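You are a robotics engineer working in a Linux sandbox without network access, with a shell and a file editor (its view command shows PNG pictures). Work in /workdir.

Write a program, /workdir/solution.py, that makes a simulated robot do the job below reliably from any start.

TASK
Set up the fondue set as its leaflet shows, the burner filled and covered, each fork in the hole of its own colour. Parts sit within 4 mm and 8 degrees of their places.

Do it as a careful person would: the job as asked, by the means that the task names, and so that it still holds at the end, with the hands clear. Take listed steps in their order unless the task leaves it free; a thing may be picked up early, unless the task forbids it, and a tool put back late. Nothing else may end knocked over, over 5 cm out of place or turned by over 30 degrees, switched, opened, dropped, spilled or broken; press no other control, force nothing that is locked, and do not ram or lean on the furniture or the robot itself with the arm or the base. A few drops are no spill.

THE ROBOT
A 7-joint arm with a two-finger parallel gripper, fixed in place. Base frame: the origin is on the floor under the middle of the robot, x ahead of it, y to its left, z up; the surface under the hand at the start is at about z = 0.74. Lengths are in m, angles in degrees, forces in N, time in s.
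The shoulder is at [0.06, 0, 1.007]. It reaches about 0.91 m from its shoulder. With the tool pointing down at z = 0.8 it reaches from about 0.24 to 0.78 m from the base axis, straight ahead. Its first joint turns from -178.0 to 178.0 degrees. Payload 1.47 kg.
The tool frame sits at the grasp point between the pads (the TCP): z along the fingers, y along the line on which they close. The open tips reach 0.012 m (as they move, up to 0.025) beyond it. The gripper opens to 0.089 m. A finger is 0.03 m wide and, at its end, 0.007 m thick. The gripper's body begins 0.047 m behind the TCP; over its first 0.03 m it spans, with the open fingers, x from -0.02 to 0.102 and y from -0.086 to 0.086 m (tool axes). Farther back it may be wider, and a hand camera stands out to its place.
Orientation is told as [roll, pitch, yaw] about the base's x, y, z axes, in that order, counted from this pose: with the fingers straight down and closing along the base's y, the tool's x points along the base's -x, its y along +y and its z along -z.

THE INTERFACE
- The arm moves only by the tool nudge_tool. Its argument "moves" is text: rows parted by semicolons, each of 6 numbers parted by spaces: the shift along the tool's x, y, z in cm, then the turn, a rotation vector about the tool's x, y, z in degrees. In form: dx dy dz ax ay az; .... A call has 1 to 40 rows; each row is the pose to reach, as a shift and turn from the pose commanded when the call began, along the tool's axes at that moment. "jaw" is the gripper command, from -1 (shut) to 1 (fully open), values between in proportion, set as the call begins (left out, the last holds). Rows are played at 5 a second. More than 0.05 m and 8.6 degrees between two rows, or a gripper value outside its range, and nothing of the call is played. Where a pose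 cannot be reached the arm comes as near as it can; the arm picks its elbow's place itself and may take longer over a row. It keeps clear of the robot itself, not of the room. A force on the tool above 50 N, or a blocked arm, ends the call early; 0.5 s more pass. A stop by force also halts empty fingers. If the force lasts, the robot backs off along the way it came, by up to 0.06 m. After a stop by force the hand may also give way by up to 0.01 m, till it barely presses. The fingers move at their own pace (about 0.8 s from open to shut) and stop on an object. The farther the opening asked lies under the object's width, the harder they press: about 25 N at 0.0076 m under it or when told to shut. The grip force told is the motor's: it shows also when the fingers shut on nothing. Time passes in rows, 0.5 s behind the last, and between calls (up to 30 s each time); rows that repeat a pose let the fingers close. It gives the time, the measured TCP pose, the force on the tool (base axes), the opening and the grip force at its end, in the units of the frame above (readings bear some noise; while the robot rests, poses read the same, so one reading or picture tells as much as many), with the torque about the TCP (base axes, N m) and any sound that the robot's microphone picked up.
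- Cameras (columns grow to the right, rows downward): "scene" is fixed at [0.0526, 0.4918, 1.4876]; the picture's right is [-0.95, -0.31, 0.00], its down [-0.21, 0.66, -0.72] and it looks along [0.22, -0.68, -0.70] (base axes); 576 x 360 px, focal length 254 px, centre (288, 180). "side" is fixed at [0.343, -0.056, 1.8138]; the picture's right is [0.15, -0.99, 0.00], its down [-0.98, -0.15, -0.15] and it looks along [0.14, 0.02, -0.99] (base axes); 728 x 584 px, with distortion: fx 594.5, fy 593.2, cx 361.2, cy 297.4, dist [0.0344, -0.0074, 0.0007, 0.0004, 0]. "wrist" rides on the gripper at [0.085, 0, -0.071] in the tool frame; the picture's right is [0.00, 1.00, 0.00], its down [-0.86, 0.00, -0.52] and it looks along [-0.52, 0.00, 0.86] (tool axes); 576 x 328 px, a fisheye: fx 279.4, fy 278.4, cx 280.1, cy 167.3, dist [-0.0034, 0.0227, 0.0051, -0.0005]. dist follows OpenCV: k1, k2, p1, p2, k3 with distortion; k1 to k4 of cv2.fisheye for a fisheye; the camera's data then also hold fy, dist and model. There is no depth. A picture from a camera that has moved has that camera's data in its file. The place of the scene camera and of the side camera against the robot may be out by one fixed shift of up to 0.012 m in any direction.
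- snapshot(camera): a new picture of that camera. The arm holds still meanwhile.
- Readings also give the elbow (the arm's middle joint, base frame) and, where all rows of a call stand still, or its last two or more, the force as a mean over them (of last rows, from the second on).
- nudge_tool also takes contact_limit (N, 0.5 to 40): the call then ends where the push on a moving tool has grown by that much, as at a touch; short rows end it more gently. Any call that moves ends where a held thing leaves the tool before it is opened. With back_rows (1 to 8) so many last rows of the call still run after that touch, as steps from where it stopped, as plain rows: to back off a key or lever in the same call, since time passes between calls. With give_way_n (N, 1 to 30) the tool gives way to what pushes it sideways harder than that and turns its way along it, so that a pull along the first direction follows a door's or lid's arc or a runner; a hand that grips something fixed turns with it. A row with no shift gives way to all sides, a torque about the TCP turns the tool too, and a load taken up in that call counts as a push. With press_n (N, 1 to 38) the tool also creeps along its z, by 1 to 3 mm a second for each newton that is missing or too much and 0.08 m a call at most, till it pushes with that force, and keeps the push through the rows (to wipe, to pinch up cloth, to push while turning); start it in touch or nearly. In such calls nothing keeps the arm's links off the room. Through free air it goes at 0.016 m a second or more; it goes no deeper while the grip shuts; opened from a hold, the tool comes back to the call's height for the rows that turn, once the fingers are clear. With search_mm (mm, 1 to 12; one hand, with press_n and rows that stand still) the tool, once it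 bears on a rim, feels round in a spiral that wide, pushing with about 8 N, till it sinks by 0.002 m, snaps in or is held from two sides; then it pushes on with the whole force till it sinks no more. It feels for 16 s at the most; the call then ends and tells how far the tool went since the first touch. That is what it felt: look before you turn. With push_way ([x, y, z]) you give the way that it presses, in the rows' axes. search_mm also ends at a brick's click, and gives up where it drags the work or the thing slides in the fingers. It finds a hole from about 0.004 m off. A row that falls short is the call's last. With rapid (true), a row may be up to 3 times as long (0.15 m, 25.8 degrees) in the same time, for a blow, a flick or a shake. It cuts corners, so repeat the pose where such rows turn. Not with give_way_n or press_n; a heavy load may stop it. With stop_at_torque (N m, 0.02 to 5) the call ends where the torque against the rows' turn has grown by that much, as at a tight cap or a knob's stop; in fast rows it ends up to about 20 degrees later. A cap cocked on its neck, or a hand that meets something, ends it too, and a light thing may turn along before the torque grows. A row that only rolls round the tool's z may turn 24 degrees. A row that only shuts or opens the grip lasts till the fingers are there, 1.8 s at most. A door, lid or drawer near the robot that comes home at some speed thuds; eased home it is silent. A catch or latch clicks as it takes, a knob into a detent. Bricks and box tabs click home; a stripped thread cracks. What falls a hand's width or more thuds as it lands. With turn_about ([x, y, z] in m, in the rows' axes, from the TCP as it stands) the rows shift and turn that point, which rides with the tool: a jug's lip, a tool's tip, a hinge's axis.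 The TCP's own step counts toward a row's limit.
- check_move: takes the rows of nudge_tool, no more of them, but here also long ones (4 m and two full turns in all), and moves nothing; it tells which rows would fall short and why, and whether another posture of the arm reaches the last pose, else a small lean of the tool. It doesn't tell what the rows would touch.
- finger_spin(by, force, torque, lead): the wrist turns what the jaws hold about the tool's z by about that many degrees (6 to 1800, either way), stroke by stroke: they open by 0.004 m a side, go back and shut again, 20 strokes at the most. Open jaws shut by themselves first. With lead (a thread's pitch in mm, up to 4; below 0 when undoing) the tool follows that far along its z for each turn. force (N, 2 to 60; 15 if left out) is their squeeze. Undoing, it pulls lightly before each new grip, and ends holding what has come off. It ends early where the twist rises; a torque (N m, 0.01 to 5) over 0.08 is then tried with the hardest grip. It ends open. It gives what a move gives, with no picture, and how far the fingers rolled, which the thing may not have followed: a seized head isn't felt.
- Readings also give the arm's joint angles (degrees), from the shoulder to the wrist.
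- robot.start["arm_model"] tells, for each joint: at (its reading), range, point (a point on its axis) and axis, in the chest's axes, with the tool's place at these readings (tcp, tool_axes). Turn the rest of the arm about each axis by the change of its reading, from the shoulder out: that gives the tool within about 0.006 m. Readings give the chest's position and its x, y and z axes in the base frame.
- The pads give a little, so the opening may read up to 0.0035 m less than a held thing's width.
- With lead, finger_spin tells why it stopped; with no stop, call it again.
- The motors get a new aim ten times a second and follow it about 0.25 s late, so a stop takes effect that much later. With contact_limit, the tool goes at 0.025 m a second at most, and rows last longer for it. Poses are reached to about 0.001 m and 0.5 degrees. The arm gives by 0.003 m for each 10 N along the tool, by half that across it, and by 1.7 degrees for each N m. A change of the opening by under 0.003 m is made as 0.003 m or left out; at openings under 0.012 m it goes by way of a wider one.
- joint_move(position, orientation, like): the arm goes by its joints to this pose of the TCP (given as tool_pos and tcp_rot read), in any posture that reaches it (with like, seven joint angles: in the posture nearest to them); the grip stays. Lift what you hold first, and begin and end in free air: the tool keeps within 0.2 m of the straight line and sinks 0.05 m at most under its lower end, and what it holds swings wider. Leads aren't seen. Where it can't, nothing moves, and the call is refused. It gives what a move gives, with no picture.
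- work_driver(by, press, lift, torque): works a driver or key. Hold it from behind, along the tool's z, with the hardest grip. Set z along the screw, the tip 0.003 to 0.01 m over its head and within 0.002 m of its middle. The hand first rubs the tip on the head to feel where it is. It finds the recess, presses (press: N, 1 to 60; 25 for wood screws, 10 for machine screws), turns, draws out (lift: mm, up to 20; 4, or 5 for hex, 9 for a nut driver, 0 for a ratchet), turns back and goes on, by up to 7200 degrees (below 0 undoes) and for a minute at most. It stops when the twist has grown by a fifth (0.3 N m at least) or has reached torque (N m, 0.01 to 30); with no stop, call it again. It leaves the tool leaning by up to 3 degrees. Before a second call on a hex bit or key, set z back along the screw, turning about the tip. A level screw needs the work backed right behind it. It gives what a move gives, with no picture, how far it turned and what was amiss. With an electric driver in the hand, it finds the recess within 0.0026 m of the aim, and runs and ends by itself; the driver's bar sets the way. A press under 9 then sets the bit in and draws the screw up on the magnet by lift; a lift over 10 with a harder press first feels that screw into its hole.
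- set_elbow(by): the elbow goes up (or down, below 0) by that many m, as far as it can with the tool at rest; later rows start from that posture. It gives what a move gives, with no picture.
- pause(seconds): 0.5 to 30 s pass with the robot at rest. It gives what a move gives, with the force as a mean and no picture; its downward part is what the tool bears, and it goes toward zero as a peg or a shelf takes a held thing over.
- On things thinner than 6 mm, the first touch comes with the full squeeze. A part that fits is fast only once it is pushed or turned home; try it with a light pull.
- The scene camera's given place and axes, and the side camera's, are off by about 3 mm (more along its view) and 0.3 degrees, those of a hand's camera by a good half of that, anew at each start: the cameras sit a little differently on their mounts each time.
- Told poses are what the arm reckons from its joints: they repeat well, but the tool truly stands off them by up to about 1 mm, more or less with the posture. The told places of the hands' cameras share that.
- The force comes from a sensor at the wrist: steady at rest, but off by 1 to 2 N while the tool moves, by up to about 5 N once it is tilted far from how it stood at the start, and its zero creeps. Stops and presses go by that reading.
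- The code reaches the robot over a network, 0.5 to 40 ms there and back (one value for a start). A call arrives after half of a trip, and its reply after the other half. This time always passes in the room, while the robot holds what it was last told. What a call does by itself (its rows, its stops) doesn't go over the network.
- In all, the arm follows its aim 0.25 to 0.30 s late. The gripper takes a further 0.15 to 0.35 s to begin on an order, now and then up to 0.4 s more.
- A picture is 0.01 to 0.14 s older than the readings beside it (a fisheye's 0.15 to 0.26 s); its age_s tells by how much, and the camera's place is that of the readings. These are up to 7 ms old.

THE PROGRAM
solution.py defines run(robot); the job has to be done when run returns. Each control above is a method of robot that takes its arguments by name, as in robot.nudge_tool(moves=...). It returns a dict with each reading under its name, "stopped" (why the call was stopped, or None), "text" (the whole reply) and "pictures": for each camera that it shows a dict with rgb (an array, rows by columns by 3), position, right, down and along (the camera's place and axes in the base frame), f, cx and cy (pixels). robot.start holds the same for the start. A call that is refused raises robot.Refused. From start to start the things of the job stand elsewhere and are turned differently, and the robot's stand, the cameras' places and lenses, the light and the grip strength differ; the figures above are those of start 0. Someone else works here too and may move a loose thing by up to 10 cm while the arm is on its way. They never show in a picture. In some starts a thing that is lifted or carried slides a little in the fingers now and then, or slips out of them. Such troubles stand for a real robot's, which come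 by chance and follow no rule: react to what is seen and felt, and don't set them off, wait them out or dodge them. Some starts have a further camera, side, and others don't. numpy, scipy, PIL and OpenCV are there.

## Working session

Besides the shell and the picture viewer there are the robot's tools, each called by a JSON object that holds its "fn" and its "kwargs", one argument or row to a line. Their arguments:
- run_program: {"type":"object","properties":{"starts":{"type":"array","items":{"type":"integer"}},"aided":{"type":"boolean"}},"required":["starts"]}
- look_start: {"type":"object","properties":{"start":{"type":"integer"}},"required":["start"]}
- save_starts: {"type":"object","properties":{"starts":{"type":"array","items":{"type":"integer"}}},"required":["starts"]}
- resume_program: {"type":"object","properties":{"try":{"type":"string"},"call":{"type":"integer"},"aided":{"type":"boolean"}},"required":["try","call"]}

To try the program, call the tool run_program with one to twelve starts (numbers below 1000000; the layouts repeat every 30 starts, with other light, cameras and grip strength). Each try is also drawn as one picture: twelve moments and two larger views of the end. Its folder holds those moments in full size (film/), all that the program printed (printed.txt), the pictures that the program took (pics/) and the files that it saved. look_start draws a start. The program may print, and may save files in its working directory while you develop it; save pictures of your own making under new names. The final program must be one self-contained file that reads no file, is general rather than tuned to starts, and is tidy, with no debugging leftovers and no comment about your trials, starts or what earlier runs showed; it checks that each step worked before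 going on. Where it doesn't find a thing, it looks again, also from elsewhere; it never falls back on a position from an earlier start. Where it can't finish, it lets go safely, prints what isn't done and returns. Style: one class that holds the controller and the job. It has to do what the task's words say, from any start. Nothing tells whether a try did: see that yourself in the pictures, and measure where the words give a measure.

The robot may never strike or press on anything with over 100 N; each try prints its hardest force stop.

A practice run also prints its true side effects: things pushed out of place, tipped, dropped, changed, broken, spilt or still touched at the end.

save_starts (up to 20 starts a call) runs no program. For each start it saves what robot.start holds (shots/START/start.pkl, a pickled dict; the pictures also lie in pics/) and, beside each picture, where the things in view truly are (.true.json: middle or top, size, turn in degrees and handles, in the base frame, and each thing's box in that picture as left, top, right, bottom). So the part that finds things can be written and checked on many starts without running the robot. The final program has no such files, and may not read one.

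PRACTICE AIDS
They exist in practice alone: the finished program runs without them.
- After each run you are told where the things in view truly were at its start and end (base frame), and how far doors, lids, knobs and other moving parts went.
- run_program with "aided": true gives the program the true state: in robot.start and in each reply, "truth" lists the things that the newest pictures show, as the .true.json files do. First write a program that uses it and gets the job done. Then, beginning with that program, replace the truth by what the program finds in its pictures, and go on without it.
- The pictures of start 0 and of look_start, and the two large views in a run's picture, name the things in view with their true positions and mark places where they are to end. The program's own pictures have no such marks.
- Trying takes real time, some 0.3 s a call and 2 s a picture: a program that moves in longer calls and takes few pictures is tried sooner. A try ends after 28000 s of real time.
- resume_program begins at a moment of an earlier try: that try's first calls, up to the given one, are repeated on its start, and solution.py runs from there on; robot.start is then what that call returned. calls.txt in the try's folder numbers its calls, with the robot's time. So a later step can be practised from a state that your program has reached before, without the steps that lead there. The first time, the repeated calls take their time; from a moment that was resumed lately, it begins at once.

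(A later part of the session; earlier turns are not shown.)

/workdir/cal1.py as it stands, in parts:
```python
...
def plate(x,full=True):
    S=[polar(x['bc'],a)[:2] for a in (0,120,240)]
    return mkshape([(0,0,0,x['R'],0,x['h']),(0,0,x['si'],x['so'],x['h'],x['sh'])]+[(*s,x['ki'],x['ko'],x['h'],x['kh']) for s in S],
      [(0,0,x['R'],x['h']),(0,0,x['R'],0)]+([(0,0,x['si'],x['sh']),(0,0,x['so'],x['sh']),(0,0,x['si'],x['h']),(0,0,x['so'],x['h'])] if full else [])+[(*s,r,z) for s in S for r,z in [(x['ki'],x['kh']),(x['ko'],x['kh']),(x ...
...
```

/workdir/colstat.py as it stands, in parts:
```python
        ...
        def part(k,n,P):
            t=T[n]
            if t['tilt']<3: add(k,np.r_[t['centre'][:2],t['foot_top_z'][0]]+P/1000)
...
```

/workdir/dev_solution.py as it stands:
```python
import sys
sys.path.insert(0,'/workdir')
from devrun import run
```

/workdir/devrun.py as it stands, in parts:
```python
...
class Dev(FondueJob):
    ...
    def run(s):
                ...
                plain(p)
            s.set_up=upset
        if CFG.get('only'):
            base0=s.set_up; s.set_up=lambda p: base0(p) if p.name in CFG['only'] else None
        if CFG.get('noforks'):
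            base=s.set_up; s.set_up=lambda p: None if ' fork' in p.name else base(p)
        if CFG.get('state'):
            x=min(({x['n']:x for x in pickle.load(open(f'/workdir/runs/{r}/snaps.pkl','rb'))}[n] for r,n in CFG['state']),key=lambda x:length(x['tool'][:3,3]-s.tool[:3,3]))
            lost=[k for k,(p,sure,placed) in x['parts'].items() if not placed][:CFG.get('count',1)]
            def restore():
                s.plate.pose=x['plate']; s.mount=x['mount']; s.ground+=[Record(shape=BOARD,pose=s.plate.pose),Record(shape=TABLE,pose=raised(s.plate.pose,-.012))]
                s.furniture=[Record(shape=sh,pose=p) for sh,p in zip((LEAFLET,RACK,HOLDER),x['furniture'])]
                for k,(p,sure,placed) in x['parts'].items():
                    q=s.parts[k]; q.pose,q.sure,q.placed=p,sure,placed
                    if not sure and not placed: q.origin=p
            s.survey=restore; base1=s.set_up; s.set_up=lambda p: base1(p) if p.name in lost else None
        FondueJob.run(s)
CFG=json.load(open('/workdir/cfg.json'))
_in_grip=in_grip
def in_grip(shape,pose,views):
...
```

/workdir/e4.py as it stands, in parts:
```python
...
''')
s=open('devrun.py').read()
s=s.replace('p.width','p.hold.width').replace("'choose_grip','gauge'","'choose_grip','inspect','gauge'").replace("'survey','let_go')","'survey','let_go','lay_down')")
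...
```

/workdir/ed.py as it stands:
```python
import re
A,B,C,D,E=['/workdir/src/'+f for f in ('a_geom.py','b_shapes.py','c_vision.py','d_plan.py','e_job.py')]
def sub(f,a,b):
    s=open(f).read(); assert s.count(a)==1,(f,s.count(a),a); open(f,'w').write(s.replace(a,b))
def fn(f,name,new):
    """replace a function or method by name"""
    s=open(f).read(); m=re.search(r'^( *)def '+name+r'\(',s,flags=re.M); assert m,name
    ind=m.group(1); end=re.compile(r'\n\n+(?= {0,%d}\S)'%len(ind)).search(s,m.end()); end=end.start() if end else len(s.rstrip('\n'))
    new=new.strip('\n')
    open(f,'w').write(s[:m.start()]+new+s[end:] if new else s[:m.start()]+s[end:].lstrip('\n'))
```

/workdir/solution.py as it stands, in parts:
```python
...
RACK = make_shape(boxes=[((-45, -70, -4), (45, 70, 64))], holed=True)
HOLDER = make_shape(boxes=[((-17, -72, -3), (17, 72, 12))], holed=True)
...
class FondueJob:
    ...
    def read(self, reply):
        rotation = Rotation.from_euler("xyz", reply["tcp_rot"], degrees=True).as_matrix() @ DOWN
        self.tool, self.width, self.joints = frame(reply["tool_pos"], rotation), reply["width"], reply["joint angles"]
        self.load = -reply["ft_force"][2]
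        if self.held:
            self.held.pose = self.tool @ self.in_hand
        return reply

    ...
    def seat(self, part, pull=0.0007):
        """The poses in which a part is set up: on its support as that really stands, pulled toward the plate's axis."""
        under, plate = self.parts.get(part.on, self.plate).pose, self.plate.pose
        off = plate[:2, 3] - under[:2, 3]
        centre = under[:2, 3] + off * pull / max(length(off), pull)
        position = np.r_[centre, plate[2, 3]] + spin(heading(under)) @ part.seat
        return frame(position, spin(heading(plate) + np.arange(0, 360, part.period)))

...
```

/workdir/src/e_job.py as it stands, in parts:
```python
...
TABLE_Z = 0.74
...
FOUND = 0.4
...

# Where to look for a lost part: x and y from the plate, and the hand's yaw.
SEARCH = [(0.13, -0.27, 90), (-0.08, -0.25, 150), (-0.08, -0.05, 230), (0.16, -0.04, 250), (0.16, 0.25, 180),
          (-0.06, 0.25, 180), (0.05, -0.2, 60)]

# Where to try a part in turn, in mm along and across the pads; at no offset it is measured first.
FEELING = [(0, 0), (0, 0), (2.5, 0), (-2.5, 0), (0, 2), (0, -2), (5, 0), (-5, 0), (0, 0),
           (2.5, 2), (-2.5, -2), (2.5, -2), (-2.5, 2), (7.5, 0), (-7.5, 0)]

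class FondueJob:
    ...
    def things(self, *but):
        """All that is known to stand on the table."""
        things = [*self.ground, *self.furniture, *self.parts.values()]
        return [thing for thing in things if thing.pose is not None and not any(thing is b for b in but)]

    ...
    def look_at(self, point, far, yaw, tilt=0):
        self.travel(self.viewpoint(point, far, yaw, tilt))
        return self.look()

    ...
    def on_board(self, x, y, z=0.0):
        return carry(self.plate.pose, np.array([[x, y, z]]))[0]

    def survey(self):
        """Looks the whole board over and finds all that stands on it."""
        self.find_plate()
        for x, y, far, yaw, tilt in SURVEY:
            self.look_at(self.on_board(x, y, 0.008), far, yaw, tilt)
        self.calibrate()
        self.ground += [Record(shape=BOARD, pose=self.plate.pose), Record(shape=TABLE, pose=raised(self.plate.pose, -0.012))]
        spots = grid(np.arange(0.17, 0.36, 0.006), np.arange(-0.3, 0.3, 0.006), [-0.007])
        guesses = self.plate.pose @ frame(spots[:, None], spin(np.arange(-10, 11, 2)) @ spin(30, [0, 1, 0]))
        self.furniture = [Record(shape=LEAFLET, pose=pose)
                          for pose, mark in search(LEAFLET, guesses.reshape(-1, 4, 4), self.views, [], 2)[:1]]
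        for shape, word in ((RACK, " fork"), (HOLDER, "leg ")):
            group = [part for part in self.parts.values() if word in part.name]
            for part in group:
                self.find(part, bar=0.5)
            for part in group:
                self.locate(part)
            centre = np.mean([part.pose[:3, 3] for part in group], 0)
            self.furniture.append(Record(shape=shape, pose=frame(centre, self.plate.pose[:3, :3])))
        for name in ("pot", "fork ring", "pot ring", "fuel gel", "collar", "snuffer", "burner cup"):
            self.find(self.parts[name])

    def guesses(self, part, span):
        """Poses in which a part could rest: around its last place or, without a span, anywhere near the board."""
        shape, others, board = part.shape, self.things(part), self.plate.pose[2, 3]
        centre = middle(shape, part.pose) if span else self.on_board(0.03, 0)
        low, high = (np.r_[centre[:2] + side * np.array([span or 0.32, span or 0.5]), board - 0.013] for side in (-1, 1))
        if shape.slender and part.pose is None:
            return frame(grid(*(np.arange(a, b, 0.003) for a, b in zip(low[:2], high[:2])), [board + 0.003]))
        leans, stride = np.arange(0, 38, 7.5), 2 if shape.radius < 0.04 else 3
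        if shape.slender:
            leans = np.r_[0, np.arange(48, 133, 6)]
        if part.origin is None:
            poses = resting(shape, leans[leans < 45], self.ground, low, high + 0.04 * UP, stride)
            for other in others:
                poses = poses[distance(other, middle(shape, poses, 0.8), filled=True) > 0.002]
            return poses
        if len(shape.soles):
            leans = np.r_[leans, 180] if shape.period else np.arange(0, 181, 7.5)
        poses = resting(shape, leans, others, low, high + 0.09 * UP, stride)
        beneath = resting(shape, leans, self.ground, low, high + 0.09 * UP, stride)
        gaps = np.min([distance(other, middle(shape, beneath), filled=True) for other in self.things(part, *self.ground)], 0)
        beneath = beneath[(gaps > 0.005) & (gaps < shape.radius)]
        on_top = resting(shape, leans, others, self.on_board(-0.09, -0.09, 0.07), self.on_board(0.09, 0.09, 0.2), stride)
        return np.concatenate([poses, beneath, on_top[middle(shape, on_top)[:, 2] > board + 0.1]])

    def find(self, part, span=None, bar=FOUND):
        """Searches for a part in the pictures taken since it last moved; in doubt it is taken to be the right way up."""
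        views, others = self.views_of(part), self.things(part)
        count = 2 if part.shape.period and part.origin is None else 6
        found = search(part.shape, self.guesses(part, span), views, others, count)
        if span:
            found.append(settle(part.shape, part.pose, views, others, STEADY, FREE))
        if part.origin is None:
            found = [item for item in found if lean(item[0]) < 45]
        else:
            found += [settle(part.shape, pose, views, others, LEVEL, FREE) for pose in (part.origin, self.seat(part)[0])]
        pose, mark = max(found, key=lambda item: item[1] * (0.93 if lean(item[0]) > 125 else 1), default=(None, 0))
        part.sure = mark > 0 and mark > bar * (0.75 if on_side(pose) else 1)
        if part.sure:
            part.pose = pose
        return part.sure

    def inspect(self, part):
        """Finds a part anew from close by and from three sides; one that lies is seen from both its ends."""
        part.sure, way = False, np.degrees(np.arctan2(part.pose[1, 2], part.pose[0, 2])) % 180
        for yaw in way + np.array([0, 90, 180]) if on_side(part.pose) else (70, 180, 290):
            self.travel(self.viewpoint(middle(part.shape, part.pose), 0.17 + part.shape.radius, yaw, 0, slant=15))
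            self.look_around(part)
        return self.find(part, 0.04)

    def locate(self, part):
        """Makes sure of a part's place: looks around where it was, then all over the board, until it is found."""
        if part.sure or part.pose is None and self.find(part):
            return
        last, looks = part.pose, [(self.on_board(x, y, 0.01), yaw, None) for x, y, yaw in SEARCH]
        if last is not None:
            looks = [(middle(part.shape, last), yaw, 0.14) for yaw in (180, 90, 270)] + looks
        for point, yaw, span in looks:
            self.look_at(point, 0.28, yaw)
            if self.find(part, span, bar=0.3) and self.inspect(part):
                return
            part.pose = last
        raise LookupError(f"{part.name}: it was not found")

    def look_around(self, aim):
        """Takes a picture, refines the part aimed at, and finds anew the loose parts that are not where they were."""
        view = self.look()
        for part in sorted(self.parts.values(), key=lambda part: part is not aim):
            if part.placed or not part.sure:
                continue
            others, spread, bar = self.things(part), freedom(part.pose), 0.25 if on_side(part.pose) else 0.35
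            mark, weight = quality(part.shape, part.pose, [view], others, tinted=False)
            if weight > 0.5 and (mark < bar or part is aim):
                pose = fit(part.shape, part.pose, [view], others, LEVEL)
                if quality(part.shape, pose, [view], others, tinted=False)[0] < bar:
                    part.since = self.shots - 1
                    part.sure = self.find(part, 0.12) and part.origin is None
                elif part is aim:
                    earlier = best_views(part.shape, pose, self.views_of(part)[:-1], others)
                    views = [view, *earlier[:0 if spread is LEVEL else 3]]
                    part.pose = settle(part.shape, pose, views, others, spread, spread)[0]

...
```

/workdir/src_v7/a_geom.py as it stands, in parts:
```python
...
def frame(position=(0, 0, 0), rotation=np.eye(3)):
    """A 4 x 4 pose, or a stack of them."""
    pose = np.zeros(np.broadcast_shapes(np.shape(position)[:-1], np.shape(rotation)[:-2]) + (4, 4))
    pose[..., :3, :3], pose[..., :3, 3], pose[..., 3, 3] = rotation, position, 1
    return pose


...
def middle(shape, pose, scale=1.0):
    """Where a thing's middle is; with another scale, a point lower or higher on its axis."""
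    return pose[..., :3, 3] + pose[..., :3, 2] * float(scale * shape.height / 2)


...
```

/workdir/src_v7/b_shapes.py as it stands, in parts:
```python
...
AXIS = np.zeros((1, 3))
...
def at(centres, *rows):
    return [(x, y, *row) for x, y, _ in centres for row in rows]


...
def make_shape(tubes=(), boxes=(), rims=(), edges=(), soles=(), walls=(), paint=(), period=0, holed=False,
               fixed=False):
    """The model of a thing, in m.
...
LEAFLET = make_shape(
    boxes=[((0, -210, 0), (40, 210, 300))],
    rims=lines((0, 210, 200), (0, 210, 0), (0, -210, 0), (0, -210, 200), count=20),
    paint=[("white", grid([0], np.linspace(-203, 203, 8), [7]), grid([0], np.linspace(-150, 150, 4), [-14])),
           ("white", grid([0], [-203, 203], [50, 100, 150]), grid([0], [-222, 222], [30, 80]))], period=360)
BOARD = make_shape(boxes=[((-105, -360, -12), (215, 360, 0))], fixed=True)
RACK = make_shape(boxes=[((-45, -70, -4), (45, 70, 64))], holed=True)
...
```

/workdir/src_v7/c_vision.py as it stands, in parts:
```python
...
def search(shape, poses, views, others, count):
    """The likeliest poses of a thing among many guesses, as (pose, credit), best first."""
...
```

View /workdir/runs/053_start128/film.png

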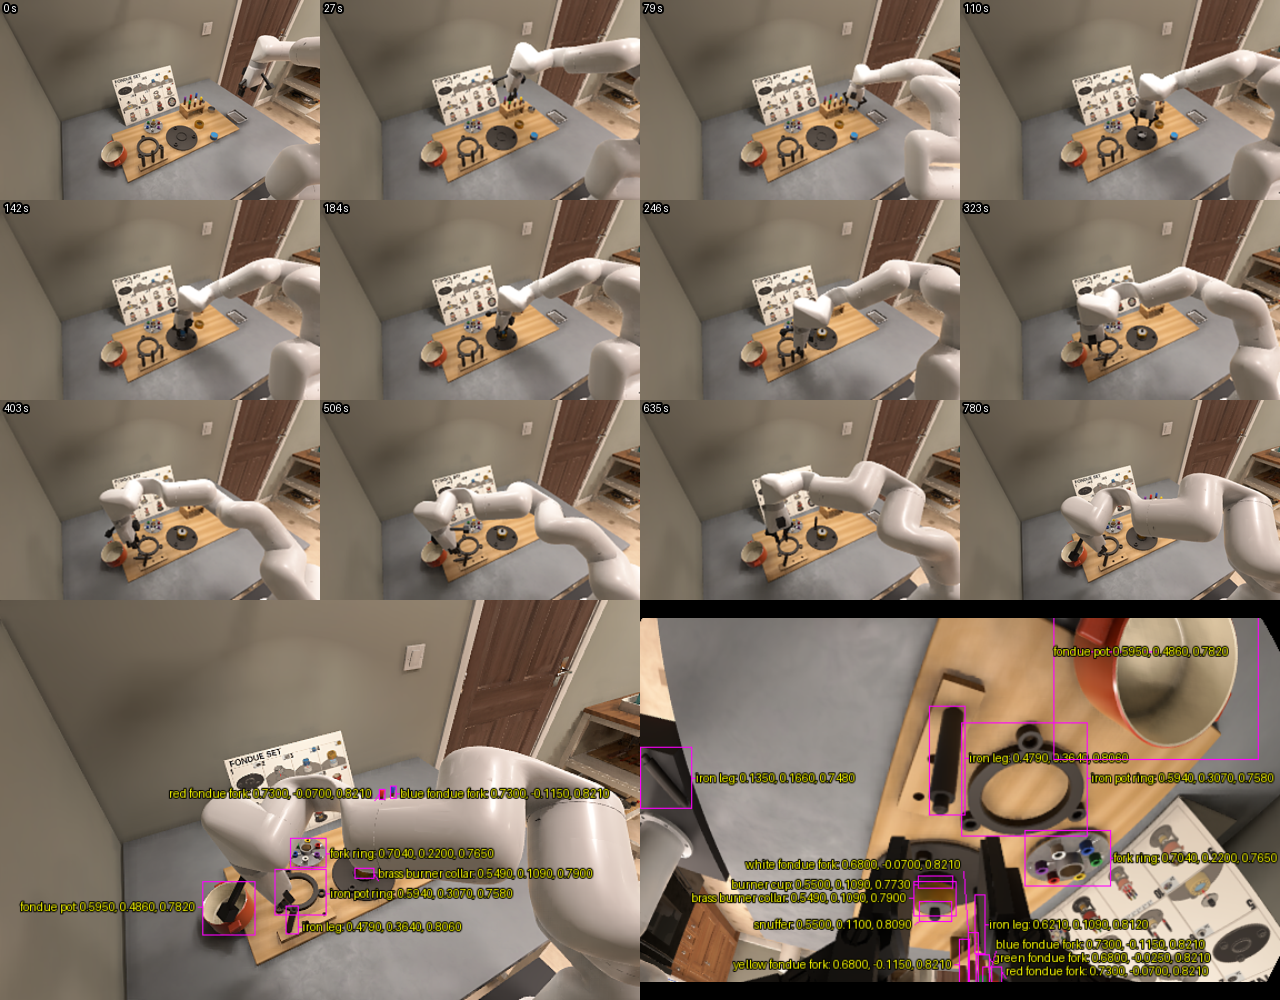

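```bash
cd /workdir && cat src/c_vision.py
```

```text
# ---------------------------------------------------------------- the hand

def finger_tip(width):
    """How far the finger tips stand beyond the TCP: the fingers swing on parallel links."""
    return np.sqrt(0.055 ** 2 - (width / 2 - 0.009) ** 2) - 0.0303


def finger_boxes(width):
    """Fingers and knuckles as boxes (low corner, high corner) in the tool frame."""
    side = np.array([[(-15, 0, -38), (15, 7, 0)], [(-9, 0, -38), (9, 14, -21)],
                     [(-16, 3, -69), (16, 21, -38)], [(-11, 3, -85), (11, 36, -50)]]) / 1000
    side = side + [0, width / 2, finger_tip(width)]
    return np.sort(np.vstack([side, side * [1, -1, 1]]), axis=1)


# ---------------------------------------------------------------- pictures

# How far a thing may be from where it is thought to be: shifts in m, then turns in radians.
LEVEL = (0.004, 0.004, 0, 0, 0, 0.1)
FREE = (0.004, 0.004, 0.004, 0.2, 0.2, 0.1)
STEADY = (0.0006, 0.0006, 0, 0, 0, 0.006)
GRIPPED = (0.0012, 0.0005, 0.001, 0.005, 0.01, 0.01)
SLID = (0.004, 0.0005, 0.004, 0.005, 0.04, 0.006)


def camera_axes(picture):
    return turn(turn_vector(np.transpose([picture[key] for key in ("right", "down", "along")])))


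def make_view(picture, tool, width, mount):
    """A wrist picture, made ready for fitting. Mount is the camera's pose from the TCP, along its told axes."""
    told = frame(tool[:3, 3], camera_axes(picture))
    view = Record(told=told, camera=told @ mount, tool=tool, width=width, dist=[float(k) for k in picture["dist"]],
                  focal=np.float32([picture["f"], picture["fy"]]), centre=np.float32([picture["cx"], picture["cy"]]))
    smooth = cv2.GaussianBlur(np.float32(picture["rgb"]), (0, 0), 0.6)
    view.gx, view.gy = (cv2.Sobel(smooth, cv2.CV_32F, dx, 1 - dx) / 8 for dx in (1, 0))
    xx, yy, xy = ((a * b).sum(-1) for a, b in ((view.gx, view.gx), (view.gy, view.gy), (view.gx, view.gy)))
    faint = 2 * np.percentile(xx + yy, 40) + (0.3 + 0.02 * cv2.GaussianBlur(smooth.mean(-1), (0, 0), 2)) ** 2
    view.edges = np.float32(np.dstack([xx - yy, 2 * xy]) / (xx + yy + faint)[..., None])
    view.frame = np.pad(np.ones(np.subtract(xx.shape, 6), np.float32), 3)
    free = view.frame.copy()
    for box in finger_boxes(width) + [[-0.001], [0.001]]:
        pixels = project(view, carry(tool, grid(*np.linspace(*box, 4).T)))
        cv2.fillConvexPoly(free, cv2.convexHull(np.int32(pixels)), 0)
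    view.soft_edges = np.dstack([cv2.GaussianBlur(view.edges, (0, 0), 1.2), free])
    view.tints = np.dstack([tint_map(smooth), free + free * np.clip((np.median(smooth, -1) - 235) / 15, 0, 1)])
    return view


def riding(view):
    """A view told in the tool's frame, for a thing that the tool holds."""
    return Record(**{**vars(view), "camera": np.linalg.inv(view.tool) @ view.camera, "tool": np.eye(4)})


def tint_map(rgb):
    """Each pixel's tint (see TINTS), balanced on the wood of the board."""
    log = np.log(rgb + 6)
    tints = np.dstack([log[..., 0] - log[..., 1], log[..., 2] - log[..., 1], log.max(-1)])
    wood = (abs(tints[..., 0] - 0.27) < 0.16) & (abs(tints[..., 1] + 0.45) < 0.2) & (tints[..., 2] > 4.5)
    level = np.median(tints[wood], 0) if wood.mean() > 0.03 else [0.24, -0.38, 5.15]
    return np.float32(tints - level + [0.21, -0.34, 0])


def project(view, points):
    """Fisheye pixels of base-frame points."""
    q = inside(view.camera.astype(points.dtype), points)
    r = np.sqrt(q[..., 0] ** 2 + q[..., 1] ** 2) + 1e-9
    a = np.minimum(np.arctan2(r, q[..., 2]), 1.6)
    s, (k1, k2, k3, k4) = a * a, view.dist
    scale = a * (1 + s * (k1 + s * (k2 + s * (k3 + s * k4)))) / r
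    return q[..., :2] * scale[..., None] * view.focal + view.centre


def sample(image, pixels, method=cv2.INTER_LINEAR):
    """Values of an image at any array of pixels; zero outside it."""
    flat = pixels.reshape(-1, 2).astype(np.float32)
    padded = np.pad(flat, ((0, 512 - len(flat) % 512), (0, 0))).reshape(-1, 512, 2)
    values = cv2.remap(image, padded, None, method)
    return values.reshape(-1, *image.shape[2:])[:len(flat)].reshape(pixels.shape[:-1] + image.shape[2:])


def behind_boxes(boxes, points, eye):
    """Which points are hidden from the eye by one of these boxes."""
    way = (eye - points + 1e-9)[:, None]
    a, b = (boxes[:, 0] - points[:, None]) / way, (boxes[:, 1] - points[:, None]) / way
    return (np.maximum(np.minimum(a, b).max(-1), 0) < np.minimum(np.maximum(a, b).min(-1), 1)).any(1)


def behind_shape(shape, pose, points, eye):
    """Which points are hidden from the eye by a thing."""
    points, eye = inside(pose, points), inside(pose, eye)
    x, y, inner, outer, low, high = (shape.tubes + [0, 0, 2e-4, -2e-4, 2e-4, -2e-4]).T
    way = eye - points + 1e-9
    a, b = (low - points[:, 2:]) / way[:, 2:], (high - points[:, 2:]) / way[:, 2:]
    first, last = np.maximum(np.minimum(a, b), 0), np.minimum(np.maximum(a, b), 1)
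    px, py, wx, wy = points[:, :1] - x, points[:, 1:2] - y, way[:, :1], way[:, 1:2]
    nearest = np.minimum(np.maximum(-(px * wx + py * wy) / (wx * wx + wy * wy), first), last)
    r0, r1, least = (np.hypot(px + t * wx, py + t * wy) for t in (first, last, nearest))
    hidden = (first < last) & (least < outer) & (np.maximum(r0, r1) > inner)
    return hidden.any(1) | behind_boxes(shape.boxes + [[3e-4], [-3e-4]], points, eye)


def in_sight(view, points, others):
    """Which points lie in the picture, hidden by neither the fingers nor other things."""
    eye = view.camera[:3, 3]
    seen = sample(view.frame, project(view, points)) > 0.99
    fingers = finger_boxes(view.width) + [[-0.0008], [0.0008]]
    seen &= ~behind_boxes(fingers, inside(view.tool, points), inside(view.tool, eye))
    for other in others:
        if other.shape.height > 0:
            seen &= ~behind_shape(other.shape, other.pose, points, eye)
    return seen


def outline(view, shape, pose, others):
    """A thing's visible edge points (place and direction, in its own frame), and their share of its outline."""
    eye = inside(pose, view.camera[:3, 3])
    edges = [shape.edges, shape.soles[shape.soles[:, 2] > eye[2]]]
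    for x, y, radius, low, high in shape.walls:
        far, z = np.hypot(eye[0] - x, eye[1] - y), np.arange(low + 0.001, high - 0.0005, 0.002)
        if far > 0.15 * abs(eye[2] - high) + radius:
            for side in (-1, 1):
                angle = np.degrees(np.arctan2(eye[1] - y, eye[0] - x) + side * np.arccos(radius / far))
                edges.append(np.hstack([polar(radius, angle, z) + [x, y, 0], np.tile(UP, (len(z), 1))]))
    edges = np.vstack(edges)
    edges = edges[~behind_shape(shape, np.eye(4), edges[:, :3], eye)]
    seen = in_sight(view, carry(pose, edges[:, :3]), others)
    return edges[seen], seen.sum() / max(len(seen), 1)


def edge_pixels(view, poses, edges):
    """Pixels of edge points and the edges' unit normals in the picture."""
    pixels = project(view, carry(poses, edges[:, :3]))
    along = project(view, carry(poses, edges[:, :3] + edges[:, 3:] * 1e-4)) - pixels
    return pixels, along[..., ::-1] * np.float32([1, -1]) / (length(along)[..., None] + 1e-9)


def edge_support(values, normals):
    """Up to 1 where the picture has an edge that runs as predicted, down to -1 where one crosses."""
    x, y = normals[..., 0], normals[..., 1]
    return values[..., 0] * (x * x - y * y) + 2 * values[..., 1] * x * y


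def edge_offsets(view, pixels, normals, reach):
    """How far along each normal the nearest clear edge lies (pixels), and how clear it is."""
    steps = np.arange(-reach, reach + 0.1, 0.5)
    spots = pixels[:, None] + normals[:, None] * steps[:, None]
    slope = length(sample(view.gx, spots, cv2.INTER_CUBIC) * normals[:, None, :1]
                   + sample(view.gy, spots, cv2.INTER_CUBIC) * normals[:, None, 1:])
    before, middle, after = slope[:, :-2], slope[:, 1:-1], slope[:, 2:]
    peaks = np.sqrt(middle) * ((middle >= before) & (middle > after)) * np.exp(-(steps[1:-1] / reach) ** 2)
    best = np.arange(len(pixels)), peaks.argmax(1)
    bend = np.minimum(before[best] - 2 * middle[best] + after[best], -1e-6)
    offsets = steps[1:-1][best[1]] + 0.25 * np.clip((before[best] - after[best]) / bend, -1, 1)
    clear = edge_support(sample(view.edges, pixels + normals * offsets[:, None]), normals)
    return offsets, np.clip(clear, 0, 1) * (peaks[best] > 0)


def edge_match(view, shape, poses, edges):
    """How well the picture's edges agree (up to 1) with a sparse outline at each of many poses."""
    pixels, normals = edge_pixels(view, np.float32(toward(shape, poses, view)), np.float32(edges))
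    values = sample(view.soft_edges, pixels)
    return (edge_support(values, normals) * values[..., 2]).sum(1) / (values[..., 2].sum(1) + 3)


def paint_match(view, shape, poses, seen=None):
    """How well the colours agree (0 to 1) on and beside a thing, and the share of its spots in sight."""
    values = sample(view.tints, project(view, carry(poses, shape.spots)))
    excess = np.maximum(shape.tints[..., 0] - values[..., :3], values[..., :3] - shape.tints[..., 1])
    match = np.exp(-np.maximum(excess, 0) ** 2 @ np.float32([0.05, 0.06, 0.2]) ** -2)
    match = np.maximum(match, (values[..., 3] - 1) * shape.shiny)
    eyes = ((view.camera[:3, 3] - poses[..., None, :3, 3]) @ poses[..., :3, :3])[..., 0, :]
    cosines = (eyes @ shape.normals.T - (shape.spots * shape.normals).sum(1)) / length(eyes)[..., None]
    shown = np.clip(4 * cosines + 1 - 2.1 * length(shape.normals), 0, 1)
    seen = shown * (np.minimum(values[..., 3], 1) if seen is None else seen)
    on, beside = ((((match * seen) @ spots) + 0.25) / (seen @ spots + 0.5) for spots in (shape.own, 1 - shape.own))
    return on, 1 - 0.3 * beside, seen @ shape.own / (shown @ shape.own + 1e-6)


def nearness(view, points):
    """How much a view counts for things at these places."""
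    return np.minimum(0.3 / length(points - view.camera[:3, 3]), 1.5) ** 3


def rate(shape, poses, views, others, outlines=None):
    """A quick score for each of many poses: from the paint alone, or also from each view's outline."""
    poses = np.float32(poses)
    tops, total, weight = middle(shape, poses, 1.7), np.zeros(len(poses)), np.zeros(len(poses))
    for i, view in enumerate(views):
        live = np.flatnonzero((weight < 1) | (total > (0.08 if outlines else 0.2) * weight))
        if shape.radius < 0.1 and len(poses) > 2000:
            live = live[sample(view.frame, project(view, tops[live])) > 0.5]
            for rack in (other for other in others if other.shape is RACK):
                live = live[~behind_shape(RACK, rack.pose, tops[live], view.camera[:3, 3])]
        for some in np.array_split(live, len(live) // 4000 + 1):
            score, contrast, share = paint_match(view, shape, poses[some])
            if outlines:
                score = score * contrast * (0.15 + edge_match(view, shape, poses[some], outlines[i]))
            share = share ** 2 * nearness(view, tops[some])
            total[some] += score * share
            weight[some] += share
    return total / (weight + 0.15)


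def quality(shape, pose, views, others, tinted=True):
    """How well the views' edges, and colours if tinted, bear out a pose (0 to 1); and how many good views there are.

    Edges of all directions count alike, so that a disc seen edge on is not borne out by any straight line.
    """
    total = weight = 0
    for view in views:
        edges, share = outline(view, shape, pose, others)
        if share > 0.15:
            pixels, normals = edge_pixels(view, pose, edges)
            offsets, clear = edge_offsets(view, pixels, normals, 2.5)
            rarity = None if shape.slender else 1.1 - (normals @ (normals.T @ normals) * normals).sum(1) / len(normals)
            paint = paint_match(view, shape, pose, in_sight(view, carry(pose, shape.spots), others))[0] if tinted else 1
            share *= nearness(view, middle(shape, pose))
            total += share * paint * np.average(clear * np.exp(-(offsets / 1.5) ** 2), weights=rarity)
            weight += share
    return total / (weight + 0.1), weight


def gaps_to(others, shape, pose):
    """How far each point of a thing's skin is from the others."""
    points = carry(pose, shape.skin)
    gaps = [np.maximum(distance(other, points), 0 if shape.slender and other.shape.holed else -1) for other in others]
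    return np.min(gaps or [np.zeros(len(points))], 0)


def footing(shape, pose, others):
    """How believably a thing rests on the others (up to 1): it doesn't sink into them, float or topple."""
    gaps = gaps_to(others, shape, pose)
    props = (shape.skin[gaps < max(gaps.min(), 0) + 0.004] - shape.balance) @ pose[:2, :3].T
    steady = (props @ polar(1, np.arange(0, 360, 30))[:, :2].T).max(0).min() > -0.004
    misfit = max(gaps.min() - 0.005, -0.002 - gaps.min(), 0) / 0.004
    return (0.3 + 0.7 * np.exp(-misfit ** 2)) * (1 if steady else 0.8)


def credit(shape, pose, views, others):
    """How believable a pose is (0 to 1). Loose neighbours may have been pushed, so good views outweigh its footing."""
    mark, weight = quality(shape, pose, views, others)
    sunk = -gaps_to([other for other in others if other.shape.fixed], shape, pose).min()
    return mark * footing(shape, pose, others) ** (2 / max(weight, 2)) * np.exp(-(max(sunk - 0.002, 0) / 0.0025) ** 2)


def adjust(shape, views, others, model, spread, reaches=(5, 4, 3, 2.5, 2, 2)):
    """The values, expected within their spread, for which model(values, view) puts a thing's outline on the edges."""
    x = np.zeros(len(spread))
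    probes = np.vstack([x, 1e-3 * np.eye(len(x))])
    for reach in reaches:
        stiffness, pull = np.eye(len(x)), -x
        for view in views:
            poses = model((x + probes) * spread, view)
            edges, share = outline(view, shape, poses[0], others)
            if share > 0.1:
                pixels, normals = edge_pixels(view, poses[0], edges)
                offsets, clear = edge_offsets(view, pixels, normals, reach)
                slopes = ((project(view, carry(poses[1:], edges[:, :3])) - pixels) * normals).sum(-1) * 1e3
                weighted = slopes * clear ** 2 / (1 + (offsets / (0.3 * reach)) ** 2) * 100 / (len(edges) + 100)
                stiffness, pull = stiffness + weighted @ slopes.T, pull + weighted @ offsets
        x = x + np.linalg.solve(stiffness, pull)
    return x * spread


def moved(shape, pose, steps):
    """A thing's pose after steps (shift, turn about its middle); round things keep their spin."""
    swing, axis = steps[..., 3:], pose[..., :3, 2]
    if not shape.period:
        swing = swing - axis * (swing * axis).sum(-1, keepdims=True)
    return stepped(pose, np.concatenate([steps[..., :3], swing], -1), middle(shape, pose))


def fit(shape, pose, views, others, spread):
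    """A thing's pose refined on the views' edges, free to step by about the spread."""
    return moved(shape, pose, adjust(shape, views, others, lambda steps, _: moved(shape, pose, steps), np.array(spread)))


def freedom(pose):
    """The spread for a thing at rest: one that stands or lies level will not lean."""
    return LEVEL if abs(wrap(lean(pose), 90)) < 2 else FREE


def sparse_outlines(shape, pose, views, others):
    """Up to 60 of a thing's visible edge points for each view."""
    outlines = [outline(view, shape, toward(shape, pose, view), others)[0] for view in views]
    return [edges[::len(edges) // 60 + 1] for edges in outlines]


def best_step(score, spread, stride, seed=0):
    """The best scoring step within three times the spread, by a narrowing random search."""
    random, steps, bounds = np.random.default_rng(seed), np.zeros((1, 6)), 3 * np.array(spread)
    for size in (1.5, 1.1, 0.8, 0.55, 0.35, 0.2):
        tries = steps[np.arange(1000) % len(steps)] + random.normal(size=(1000, 6)) * size * stride
        steps = np.vstack([steps, np.clip(tries, -bounds, bounds)])
        steps = steps[np.argsort(-score(steps))[:25]]
    return steps[0]


def wander(shape, pose, views, others, spread):
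    """The best rated pose around a first guess."""
    outlines = sparse_outlines(shape, pose, views, others)
    step = best_step(lambda steps: rate(shape, moved(shape, pose, steps), views, others, outlines),
                     spread, np.minimum(spread, np.repeat([1, 0.007 / shape.radius], 3)))
    return moved(shape, pose, step)


def fit_at_rest(shape, pose, views, others, spread):
    """A fit that doesn't float: the thing is let down along the line of sight until it touches the others."""
    pose = fit(shape, pose, views, others, spread)
    gap, sight = gaps_to(others, shape, pose).min(), middle(shape, pose) - views[0].camera[:3, 3]
    if spread[2] and 0.001 < gap < 0.015:
        pose = fit(shape, frame(sight * gap / abs(sight[2])) @ pose, views, others, LEVEL)
    return pose


def settle(shape, pose, views, others, likely, possible):
    """The best fit near a guess, and its credit: within the likely spread, unless the wider one fits clearly better."""
    near = fit_at_rest(shape, pose, views, others, likely)
    far = fit_at_rest(shape, wander(shape, pose, views, others, possible), views, others, possible)
    near_mark, far_mark = (credit(shape, p, views, others) for p in (near, far))
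    apart = length(carry(near, shape.skin) - carry(far, shape.skin)).max()
    return (far, far_mark) if far_mark > near_mark * (1.08 if apart > 0.002 else 1.3) else (near, near_mark)


def in_grip(shape, pose, views):
    """A held thing's pose in the tool's frame, from the pose it had: it may have slid between the pads or drooped."""
    pads, droop = np.array([0, 0, 0.01]), np.array([0, 0, 0, 0.5 * abs(middle(shape, pose)[1]), 0, 0])
    outlines, spread = sparse_outlines(shape, pose, views, []), SLID + droop

    def chance(steps):
        return 1 - 0.006 * length(steps / spread) ** 2

    def score(steps):
        poses = stepped(pose, steps, pads)
        return chance(steps) * sum(edge_match(view, shape, poses, edges) for view, edges in zip(views, outlines))

    steps = np.array([np.zeros(6)] + [best_step(score, spread, 0.8 * spread, seed) for seed in range(4)])
    fits = [fit(shape, start, views, [], GRIPPED + droop) for start in stepped(pose, steps, pads)]
    marks = chance(steps) * [quality(shape, found, views, [], tinted=False)[0] for found in fits]
    marks[0] *= 1.06
    return fits[marks.argmax()]


def best_views(shape, pose, views, others):
    """The views in the order of how well they show a thing; of equals, the newest first."""
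    return sorted(views[::-1], key=lambda view: -outline(view, shape, pose, others)[1] * nearness(view, pose[:3, 3]))


def search(shape, poses, views, others, count):
    """The likeliest poses of a thing among many guesses, as (pose, credit), best first."""
    scores = rate(shape, poses, views, others)
    poses = poses[scores >= 0.6 * scores.max(initial=0)]
    scores, found, kinds = np.zeros(len(poses)), [], np.digitize(lean(poses), [55, 125])
    tops = shape.flanks if shape.slender else shape.rims
    for kind, edges in enumerate([tops, shape.flanks, shape.soles[:len(shape.soles) // 2:2]]):
        scores[kinds == kind] = rate(shape, poses[kinds == kind], views, others, [edges] * len(views))
    while len(found) < count and scores.max(initial=0) > 0.08:
        guess = frame(poses[scores.argmax(), :3, 3], turn(turn_vector(poses[scores.argmax(), :3, :3])))
        near = length(middle(shape, poses) - middle(shape, guess)) < min(shape.radius, 0.025)
        scores[kinds == kinds[scores.argmax()]] *= 0.88
        scores[near & (poses[:, :3, 2] @ guess[:3, 2] > 0.75)] = 0
        best = best_views(shape, guess, views, others)[:5]
        found.append(settle(shape, wander(shape, guess, best, others, LEVEL), best, others, freedom(guess), FREE))
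    return sorted(found, key=lambda item: -item[1])
```

```bash
cd /workdir && sed -n 1,95p src/b_shapes.py; cat t_lie.py
```

```text
# ---------------------------------------------------------------- the things

# Ranges of log(red / green), log(blue / green) and log(brightness against the board's wood).
TINTS = {
    "iron": ((0.03, 0.22), (-0.28, -0.02), (-3.0, -0.55)),
    "black": ((-0.04, 0.14), (-0.15, 0.04), (-3.0, -0.8)),
    "steel": ((-0.05, 0.08), (-0.10, 0.05), (-0.9, 1.0)),
    "white": ((-0.03, 0.09), (-0.14, 0.01), (-0.45, 1.0)),
    "cream": ((0.03, 0.11), (-0.25, -0.11), (-0.8, 0.6)),
    "brass": ((0.05, 0.50), (-1.80, -0.64), (-1.7, 1.0)),
    "brown": ((0.33, 0.68), (-0.70, -0.15), (-1.6, -0.28)),
    "gel": ((-0.90, -0.14), (0.12, 0.50), (-1.6, 0.7)),
    "bare": ((-0.05, 0.60), (-1.00, 0.00), (-3.0, 1.0)),
    "red": ((0.60, 2.00), (-0.60, 0.05), (-1.6, 0.7)),
    "yellow": ((0.05, 0.32), (-2.20, -0.70), (-1.0, 0.7)),
    "green": ((-1.50, -0.30), (-1.10, -0.25), (-1.6, 0.7)),
    "blue": ((-0.70, -0.08), (0.28, 1.00), (-1.6, 0.7)),
    "purple": ((0.18, 0.90), (0.28, 1.10), (-1.6, 0.7)),
}
SHINY = ("steel", "brass", "white")
CELL = 0.002
COLOURS = ["red", "yellow", "green", "blue", "white", "purple"]

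# Sizes of the things are in mm, from the middle of a thing's foot.
AXIS = np.zeros((1, 3))
SOCKETS = polar(70.1, np.arange(3) * 120)
HOLES = polar(39.2, np.arange(6) * 60 - 90)


def at(centres, *rows):
    return [(x, y, *row) for x, y, _ in centres for row in rows]


def hoop(radius, z, count=12):
    return polar(radius, (np.arange(count) + 0.5) * 360 / count, z)


def rod(low, high, count=4):
    return np.outer(np.linspace(low, high, count), UP)


def facing(points, normals):
    """Spots that show only from the side to which their normals point."""
    return np.hstack(np.broadcast_arrays(points, normals))


def circles(centres, *rows):
    """Edge points and their directions, for rows of (radius, z)."""
    edges = []
    for x, y, radius, z in at(centres, *rows):
        angles = np.linspace(0, 360, int(np.clip(3 * radius, 20, 100)), endpoint=False)
        edges += list(np.hstack([polar(radius, angles, z) + [x, y, 0], polar(1, angles + 90)]))
    return edges


def lines(*corners, count=10):
    """Edge points and their directions along a chain of corners."""
    corners = np.array(corners, float)
    return [np.r_[a + t * (b - a), (b - a) / length(b - a)]
            for a, b in zip(corners, corners[1:]) for t in np.linspace(0.12, 0.88, count)]


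def make_shape(tubes=(), boxes=(), rims=(), edges=(), soles=(), walls=(), paint=(), period=0, holed=False,
               fixed=False):
    """The model of a thing, in m.

    Its solid is made of tubes (x, y, inner, outer, low, high) and boxes (two corners). Its outline is
    made of rims (edges seen from anywhere above), further edges, soles (edges seen only from below) and
    round walls (x, y, radius, low, high). Paint lists (tint, spots that show it, spots beside the thing
    that don't). Period is the turn after which it looks the same, 0 for a round thing. Slender things
    may stand in a holed one; a fixed one never moves.
    """
    def in_metres(rows):
        return np.reshape([[*row, 0, 0, 0][:6] for row in rows], (-1, 6)) / [1000, 1000, 1000, 1, 1, 1]

    spots = [(point, tint, own) for tint, *sets in paint
             for points, own in zip(sets, (1, 0)) for point in points]
    flanks = [edge for x, y, radius, low, high in walls[:1] for side in (-1, 1)
              for edge in lines((x, y + side * radius, low), (x, y + side * radius, high))]
    shape = Record(tubes=np.reshape(tubes, (-1, 6)) / 1000, boxes=np.reshape(boxes, (-1, 2, 3)) / 1000,
                   walls=np.reshape(walls, (-1, 5)) / 1000, edges=in_metres([*rims, *edges]), soles=in_metres(soles),
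                   rims=in_metres(rims[::len(rims) // 30 + 1]), period=period, holed=holed, fixed=fixed,
                   tints=np.float32([TINTS[s[1]] for s in spots]), own=np.float32([s[2] for s in spots]),
                   shiny=np.float32([s[1] in SHINY for s in spots]))
    shape.spots, shape.normals = np.hsplit(np.float32(in_metres([s[0] for s in spots])), 2)
    shape.flanks = np.vstack([shape.rims[::4], in_metres(flanks)])
    shape.skin = skin(shape)
    shape.height = shape.skin[:, 2].max()
    shape.slender = bool(shape.height > 8 * length(shape.skin[:, :2]).max())
    shape.balance = UP * np.average(shape.skin[:, 2], weights=length(shape.skin[:, :2]) ** 2)
    shape.radius = length(shape.skin - UP * shape.height / 2).max()
    return shape

# offline plans for lying rods, old and new hand model
from t_plan import *
import lib
full=lib.BODY.copy(); rng=np.random.default_rng(int(sys.argv[1]))
for k in range(int(sys.argv[2])):
    name=['leg 1','leg 2','leg 3','blue fork','green fork','red fork'][k%6]; s=int(rng.integers(27)); j=world(s); p=j.parts[name]
    for n,q in j.parts.items():
        if q is p: break
        q.pose=j.seat(q)[0]; q.placed=True
    for _ in range(200):
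        c=j.on_board(*rng.uniform([-.08,-.25],[.17,.25])); R=spin(rng.uniform(0,360))@spin(90 if 'leg' in name else 90,[0,1,0]); P=frame(c+UP*(.0085 if 'leg' in name else .007),R)@frame(-UP*p.shape.height/2)
        if clearance(P,p.shape.skin,j.things(p,*j.ground[1:]))>.004: break
    out='%d %s %s'%(s,name,(1000*c[:2]).round())
    for body in (full[:4],full):
        lib.BODY=body; p.pose=P; teleport(j,j.viewpoint(c,.25,180,0),.04); out+='  ||'
        for step in range(3):
            try: g,o,rest=j.choose_grip(p)
            except RuntimeError as e: out+=' **%s'%e; break
            if not p.hold.tilts: out+=' shove'; break
            out+=' pick %d'%lean((p.pose@g)[:3,:3]@DOWN)
            if rest is None:
                j.held=p; j.in_hand=np.linalg.inv(g); teleport(j,raised(p.pose@g,.016),p.hold.width)
                try: c2=j.choose_seat(p); j.route(raised(c2,p.depth+.017)@g); out+=' seat %d'%lean((c2@g)[:3,:3]@DOWN)
                except RuntimeError as e: out+=' **%s'%e
                j.held=None; break
            out+=' lay'; p.pose=rest
    print(out,flush=True)
```

```bash
cd /workdir && python3 - <<'E'
from ed import *
sub(B,"BOARD = make_shape(","PEDESTAL = make_shape(tubes=at(AXIS, (0, 85, 0, 330)))\nBOARD = make_shape(")
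sub(E,'''# Where to look for a lost part: x and y from the plate, and the hand's yaw.
SEARCH = [(0.13, -0.27, 90), (-0.08, -0.25, 150), (-0.08, -0.05, 230), (0.16, -0.04, 250), (0.16, 0.25, 180),
          (-0.06, 0.25, 180), (0.05, -0.2, 60)]
''','''# Where to look for a lost part: x and y from the plate, and the hand's yaw.
SEARCH = [(0.13, -0.27, 90), (-0.08, -0.25, 150), (-0.08, -0.05, 230), (0.16, -0.04, 250), (0.16, 0.25, 180),
          (-0.06, 0.25, 180), (0.05, -0.2, 60)]

# Where to look after that, between the board and the robot: x and y in the base frame, and the hand's yaw.
SEARCH_NEAR = [(0.28, 0, 180), (0.22, 0.22, 230), (0.22, -0.22, 130)]
''')
sub(E,'''                          for pose, mark in search(LEAFLET, guesses.reshape(-1, 4, 4), self.views, [], 2)[:1]]
''','''                          for pose, mark in search(LEAFLET, guesses.reshape(-1, 4, 4), self.views, [], 2)[:1]]
''')
sub(E,'''            self.furniture.append(Record(shape=shape, pose=frame(centre, self.plate.pose[:3, :3])))
''','''            self.furniture.append(Record(shape=shape, pose=frame(centre, self.plate.pose[:3, :3])))
        self.furniture.append(Record(shape=PEDESTAL, pose=frame([*self.arm.pivots[0, :2], TABLE_Z])))
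''')
fn(E,'locate','''
    def locate(self, part):
        """Makes sure of a part's place: looks around where it was, over the board and toward the robot, until it is found.

        A part that is not seen standing near its last place may have been knocked over by one that fell.
        """
        if part.sure or part.pose is None and self.find(part):
            return
        last, looks = part.pose, [(self.on_board(x, y, 0.01), yaw, None) for x, y, yaw in SEARCH]
        if last is not None:
            looks = [(middle(part.shape, last), yaw, 0.14) for yaw in (180, 90, 270)] + looks
            looks += [(np.array([x, y, TABLE_Z]), yaw, 0.18) for x, y, yaw in SEARCH_NEAR]
        for point, yaw, span in looks:
            self.look_at(point, 0.28, yaw)
            if self.find(part, span, point, bar=0.3) and self.inspect(part):
                return
            part.pose, part.origin = last, last if part.origin is None else part.origin
        raise LookupError(f"{part.name}: it was not found")
''')
sub(E,'''    def guesses(self, part, span):
        """Poses in which a part could rest: around its last place or, without a span, anywhere near the board."""
        shape, others, board = part.shape, self.things(part), self.plate.pose[2, 3]
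        centre = middle(shape, part.pose) if span else self.on_board(0.03, 0)
''','''    def guesses(self, part, span, centre):
        """Poses in which a part could rest: within a span of a centre or, without a span, anywhere near the board."""
        shape, others, board = part.shape, self.things(part), self.plate.pose[2, 3]
        centre = centre if span else self.on_board(0.03, 0)
''')
sub(E,"def find(self, part, span=None, bar=FOUND):","def find(self, part, span=None, centre=None, bar=FOUND):")
sub(E,"self.guesses(part, span), views","self.guesses(part, span, centre), views")
sub(E,"return self.find(part, 0.04)","return self.find(part, 0.04, middle(part.shape, part.pose))")
sub(E,"self.find(part, 0.12) and","self.find(part, 0.12, middle(part.shape, part.pose)) and")
E
grep -n "self.find(" src/e_job.py; cat t_plan.py
```

```text
217:                self.find(part, bar=0.5)
224:            self.find(self.parts[name])
273:        return self.find(part, 0.04, middle(part.shape, part.pose))
280:        if part.sure or part.pose is None and self.find(part):
288:            if self.find(part, span, point, bar=0.3) and self.inspect(part):
305:                    part.sure = self.find(part, 0.12, middle(part.shape, part.pose)) and part.origin is None
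from lib import *
MAP={'burner cup':'burner cup','fuel gel':'fuel gel insert','collar':'brass burner collar','snuffer':'snuffer','pot ring':'iron pot ring','pot':'fondue pot','fork ring':'fork ring'}
def world(s,rng=None):
    st=pickle.load(open(f'shots/{s}/start.pkl','rb')); j=FondueJob(Record(start=st,Refused=KeyError)); T=truth(s); y0=T['red fondue fork']['centre'][1]+0.18
    j.plate.pose=frame([.55,y0,.752]); j.ground+=[Record(shape=BOARD,pose=j.plate.pose),Record(shape=TABLE,pose=raised(j.plate.pose,-.012))]
    j.furniture=[Record(shape=LEAFLET,pose=frame([.795,y0,.745],spin(30,[0,1,0]))),Record(shape=RACK,pose=frame([.705,y0-.18,.756])),Record(shape=HOLDER,pose=frame([.48,y0+.215,.755]))]
    for n,p in j.parts.items():
        p.sure=True
        if n.startswith('leg'): p.pose=frame([.48,y0+.115+.05*int(n[-1]),.755]); continue
        t=T[MAP.get(n) or n.replace(' fork',' fondue fork')]; c=np.array(t['centre'])
        if n=='pot ring': c[0]-=0.01
        R=spin(t['yaw']+90.)
        if t['tilt']>2:
            d=inside(j.plate.pose,c); out=np.array([max(0,d[0]-0.2)-max(0,-0.1-d[0]),max(0,d[1]-0.345),0]); out/=length(out)
            R=spin(float(t['tilt']),np.cross(UP,out))@R
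            p.pose=frame(c-R[:,2]*p.shape.height/2,R)
        else: p.pose=frame([c[0],c[1],t['foot_top_z'][0]],R)
    return j
def teleport(j,tool,width):
    j.tool=j.aim=tool; j.width=width; j.joints=posture(j.arm,tool)[0]
    if j.held: j.held.pose=tool@j.in_hand
if __name__=='__main__':
  for s in map(int,sys.argv[1:]):
    j=world(s); teleport(j,j.viewpoint(j.on_board(.13,-.26,.008),.34,100,15),.089); out=[]; t0=time.time()
    for n,p in j.parts.items():
        try:
            g,o,rest=j.choose_grip(p); assert rest is None,n; tool=p.pose@g
            gap=clearance(tool,hand_points(o),j.things(p,*j.ground)); txt='%s %d/%d/%d'%(n[:4],lean(g@frame(rotation=DOWN)),o*1000,gap*1000)
            j.width=o; high=raised(tool,np.array([0.11,0.08,0.05])); j.route(high[posture(j.arm,high,easy=False)[1].argmax()])
            j.held=p; j.in_hand=np.linalg.inv(g); teleport(j,raised(tool,0.016),p.hold.width)
            c=j.choose_seat(p); goal=raised(c,p.depth+0.017)@g; r=j.route(goal)
            txt+=' h%d'%(1000*((r@j.in_hand)[:,2,3].max()-.752))
            teleport(j,raised(goal,0.05),p.hold.openings[-1]); j.held=None; p.pose=c; p.placed=True
            out.append(txt)
        except RuntimeError as e:
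            out.append('**%s %s**'%(n,e)); j.held=None; p.pose=j.seat(p)[0]
    print(s,'%.0fs'%(time.time()-t0),' | '.join(out),flush=True)
```

```bash
cd /workdir && python3 - <<'E'
s=open('devrun.py').read()
s=s.replace("""            lost=[k for k,(p,sure,placed) in x['parts'].items() if not placed][:CFG.get('count',1)]
""","""            lost=[k for k,(p,sure,placed) in x['parts'].items() if not placed and k not in CFG.get('placed',[])][:CFG.get('count',1)]
""")
s=s.replace("zip((LEAFLET,RACK,HOLDER),x['furniture'])","zip((LEAFLET,RACK,HOLDER,PEDESTAL),x['furniture'])")
s=s.replace("""                    if not sure and not placed: q.origin=p
""","""                    if not sure and not placed: q.origin=p
                for k in CFG.get('placed',[]): q=s.parts[k]; q.pose=s.seat(q)[0]; q.placed=True; q.sure=False
                for k in CFG.get('lost',[]): q=s.parts[k]; q.origin=q.pose; q.sure=False
                for k in CFG.get('unsure',[]): q=s.parts[k]; q.sure=False
""")
open('devrun.py','w').write(s)
E
echo '{"only":["burner cup"]}' > cfg.json; cp dev_solution.py solution.py
```

```text
(no output)
```

{"fn": "run_program", "kwargs": {
  "starts": [128],
  "aided": true
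}}

```text
start 128: the program ran to its end; ended at 122 s after 69 calls; force stops 0; side effects: none; picture: runs/057_start128/film.png
truly, at the start (base frame, m): burner cup middle [0.655, -0.204, 0.764], turned -38.0 degrees; fuel gel insert middle [0.462, -0.053, 0.767], turned -61.0 degrees; brass burner collar middle [0.58, -0.04, 0.764], turned -90.0 degrees; snuffer middle [0.763, -0.209, 0.764], turned -39.0 degrees; iron leg middle [0.48, 0.375, 0.805], turned -90.0 degrees; iron leg middle [0.48, 0.325, 0.805], turned -90.0 degrees; iron leg middle [0.48, 0.275, 0.805], turned -90.0 degrees; iron pot ring middle [0.59, 0.31, 0.758], turned -90.0 degrees; fondue pot middle [0.595, 0.486, 0.783], turned -179.0 degrees; fork ring middle [0.704, 0.22, 0.765], turned -90.0 degrees; red fondue fork middle [0.73, -0.07, 0.821], turned -90.0 degrees; yellow fondue fork middle [0.68, -0.115, 0.821], turned -90.0 degrees; green fondue fork middle [0.68, -0.025, 0.821], turned -90.0 degrees; blue fondue fork middle [0.73, -0.115, 0.821], turned -90.0 degrees; white fondue fork middle [0.68, -0.07, 0.821], turned -90.0 degrees; purple fondue fork middle [0.73, -0.025, 0.821], turned -90.0 degrees
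truly, at the end (base frame, m): burner cup middle [0.55, 0.109, 0.773], turned -22.0 degrees; fuel gel insert middle [0.462, -0.053, 0.767], turned -61.0 degrees; brass burner collar middle [0.58, -0.04, 0.764], turned -90.0 degrees; snuffer middle [0.763, -0.209, 0.764], turned -39.0 degrees; iron leg middle [0.48, 0.375, 0.805], turned -90.0 degrees; iron leg middle [0.48, 0.325, 0.805], turned -90.0 degrees; iron leg middle [0.48, 0.275, 0.805], turned -90.0 degrees; iron pot ring middle [0.59, 0.31, 0.758], turned -90.0 degrees; fondue pot middle [0.595, 0.486, 0.783], turned -179.0 degrees; fork ring middle [0.704, 0.22, 0.765], turned -90.0 degrees; red fondue fork middle [0.73, -0.07, 0.821], turned -90.0 degrees; yellow fondue fork middle [0.68, -0.115, 0.821], turned -90.0 degrees; green fondue fork middle [0.68, -0.025, 0.821], turned -90.0 degrees; blue fondue fork middle [0.73, -0.115, 0.821], turned -90.0 degrees; white fondue fork middle [0.68, -0.07, 0.821], turned -90.0 degrees; purple fondue fork middle [0.73, -0.025, 0.821], turned -90.0 degrees
The fondue set is set up.
worst 1.0 
calls 67 pics 16 t 121.4 cpu 71 MB 352
```

```bash
cd /workdir && N=$(grep -a "snap" runs/057_start128/events.txt | tail -1 | sed 's/.*#\([0-9]*\).*/\1/'); echo $N; echo "{\"state\":[[\"057_start128\",$N]],\"placed\":[\"burner cup\",\"fuel gel\",\"collar\",\"snuffer\"],\"lost\":[\"leg 1\"],\"count\":3}" > cfg.json; cat cfg.json
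```

```text
67
{"state":[["057_start128",67]],"placed":["burner cup","fuel gel","collar","snuffer"],"lost":["leg 1"],"count":3}
```

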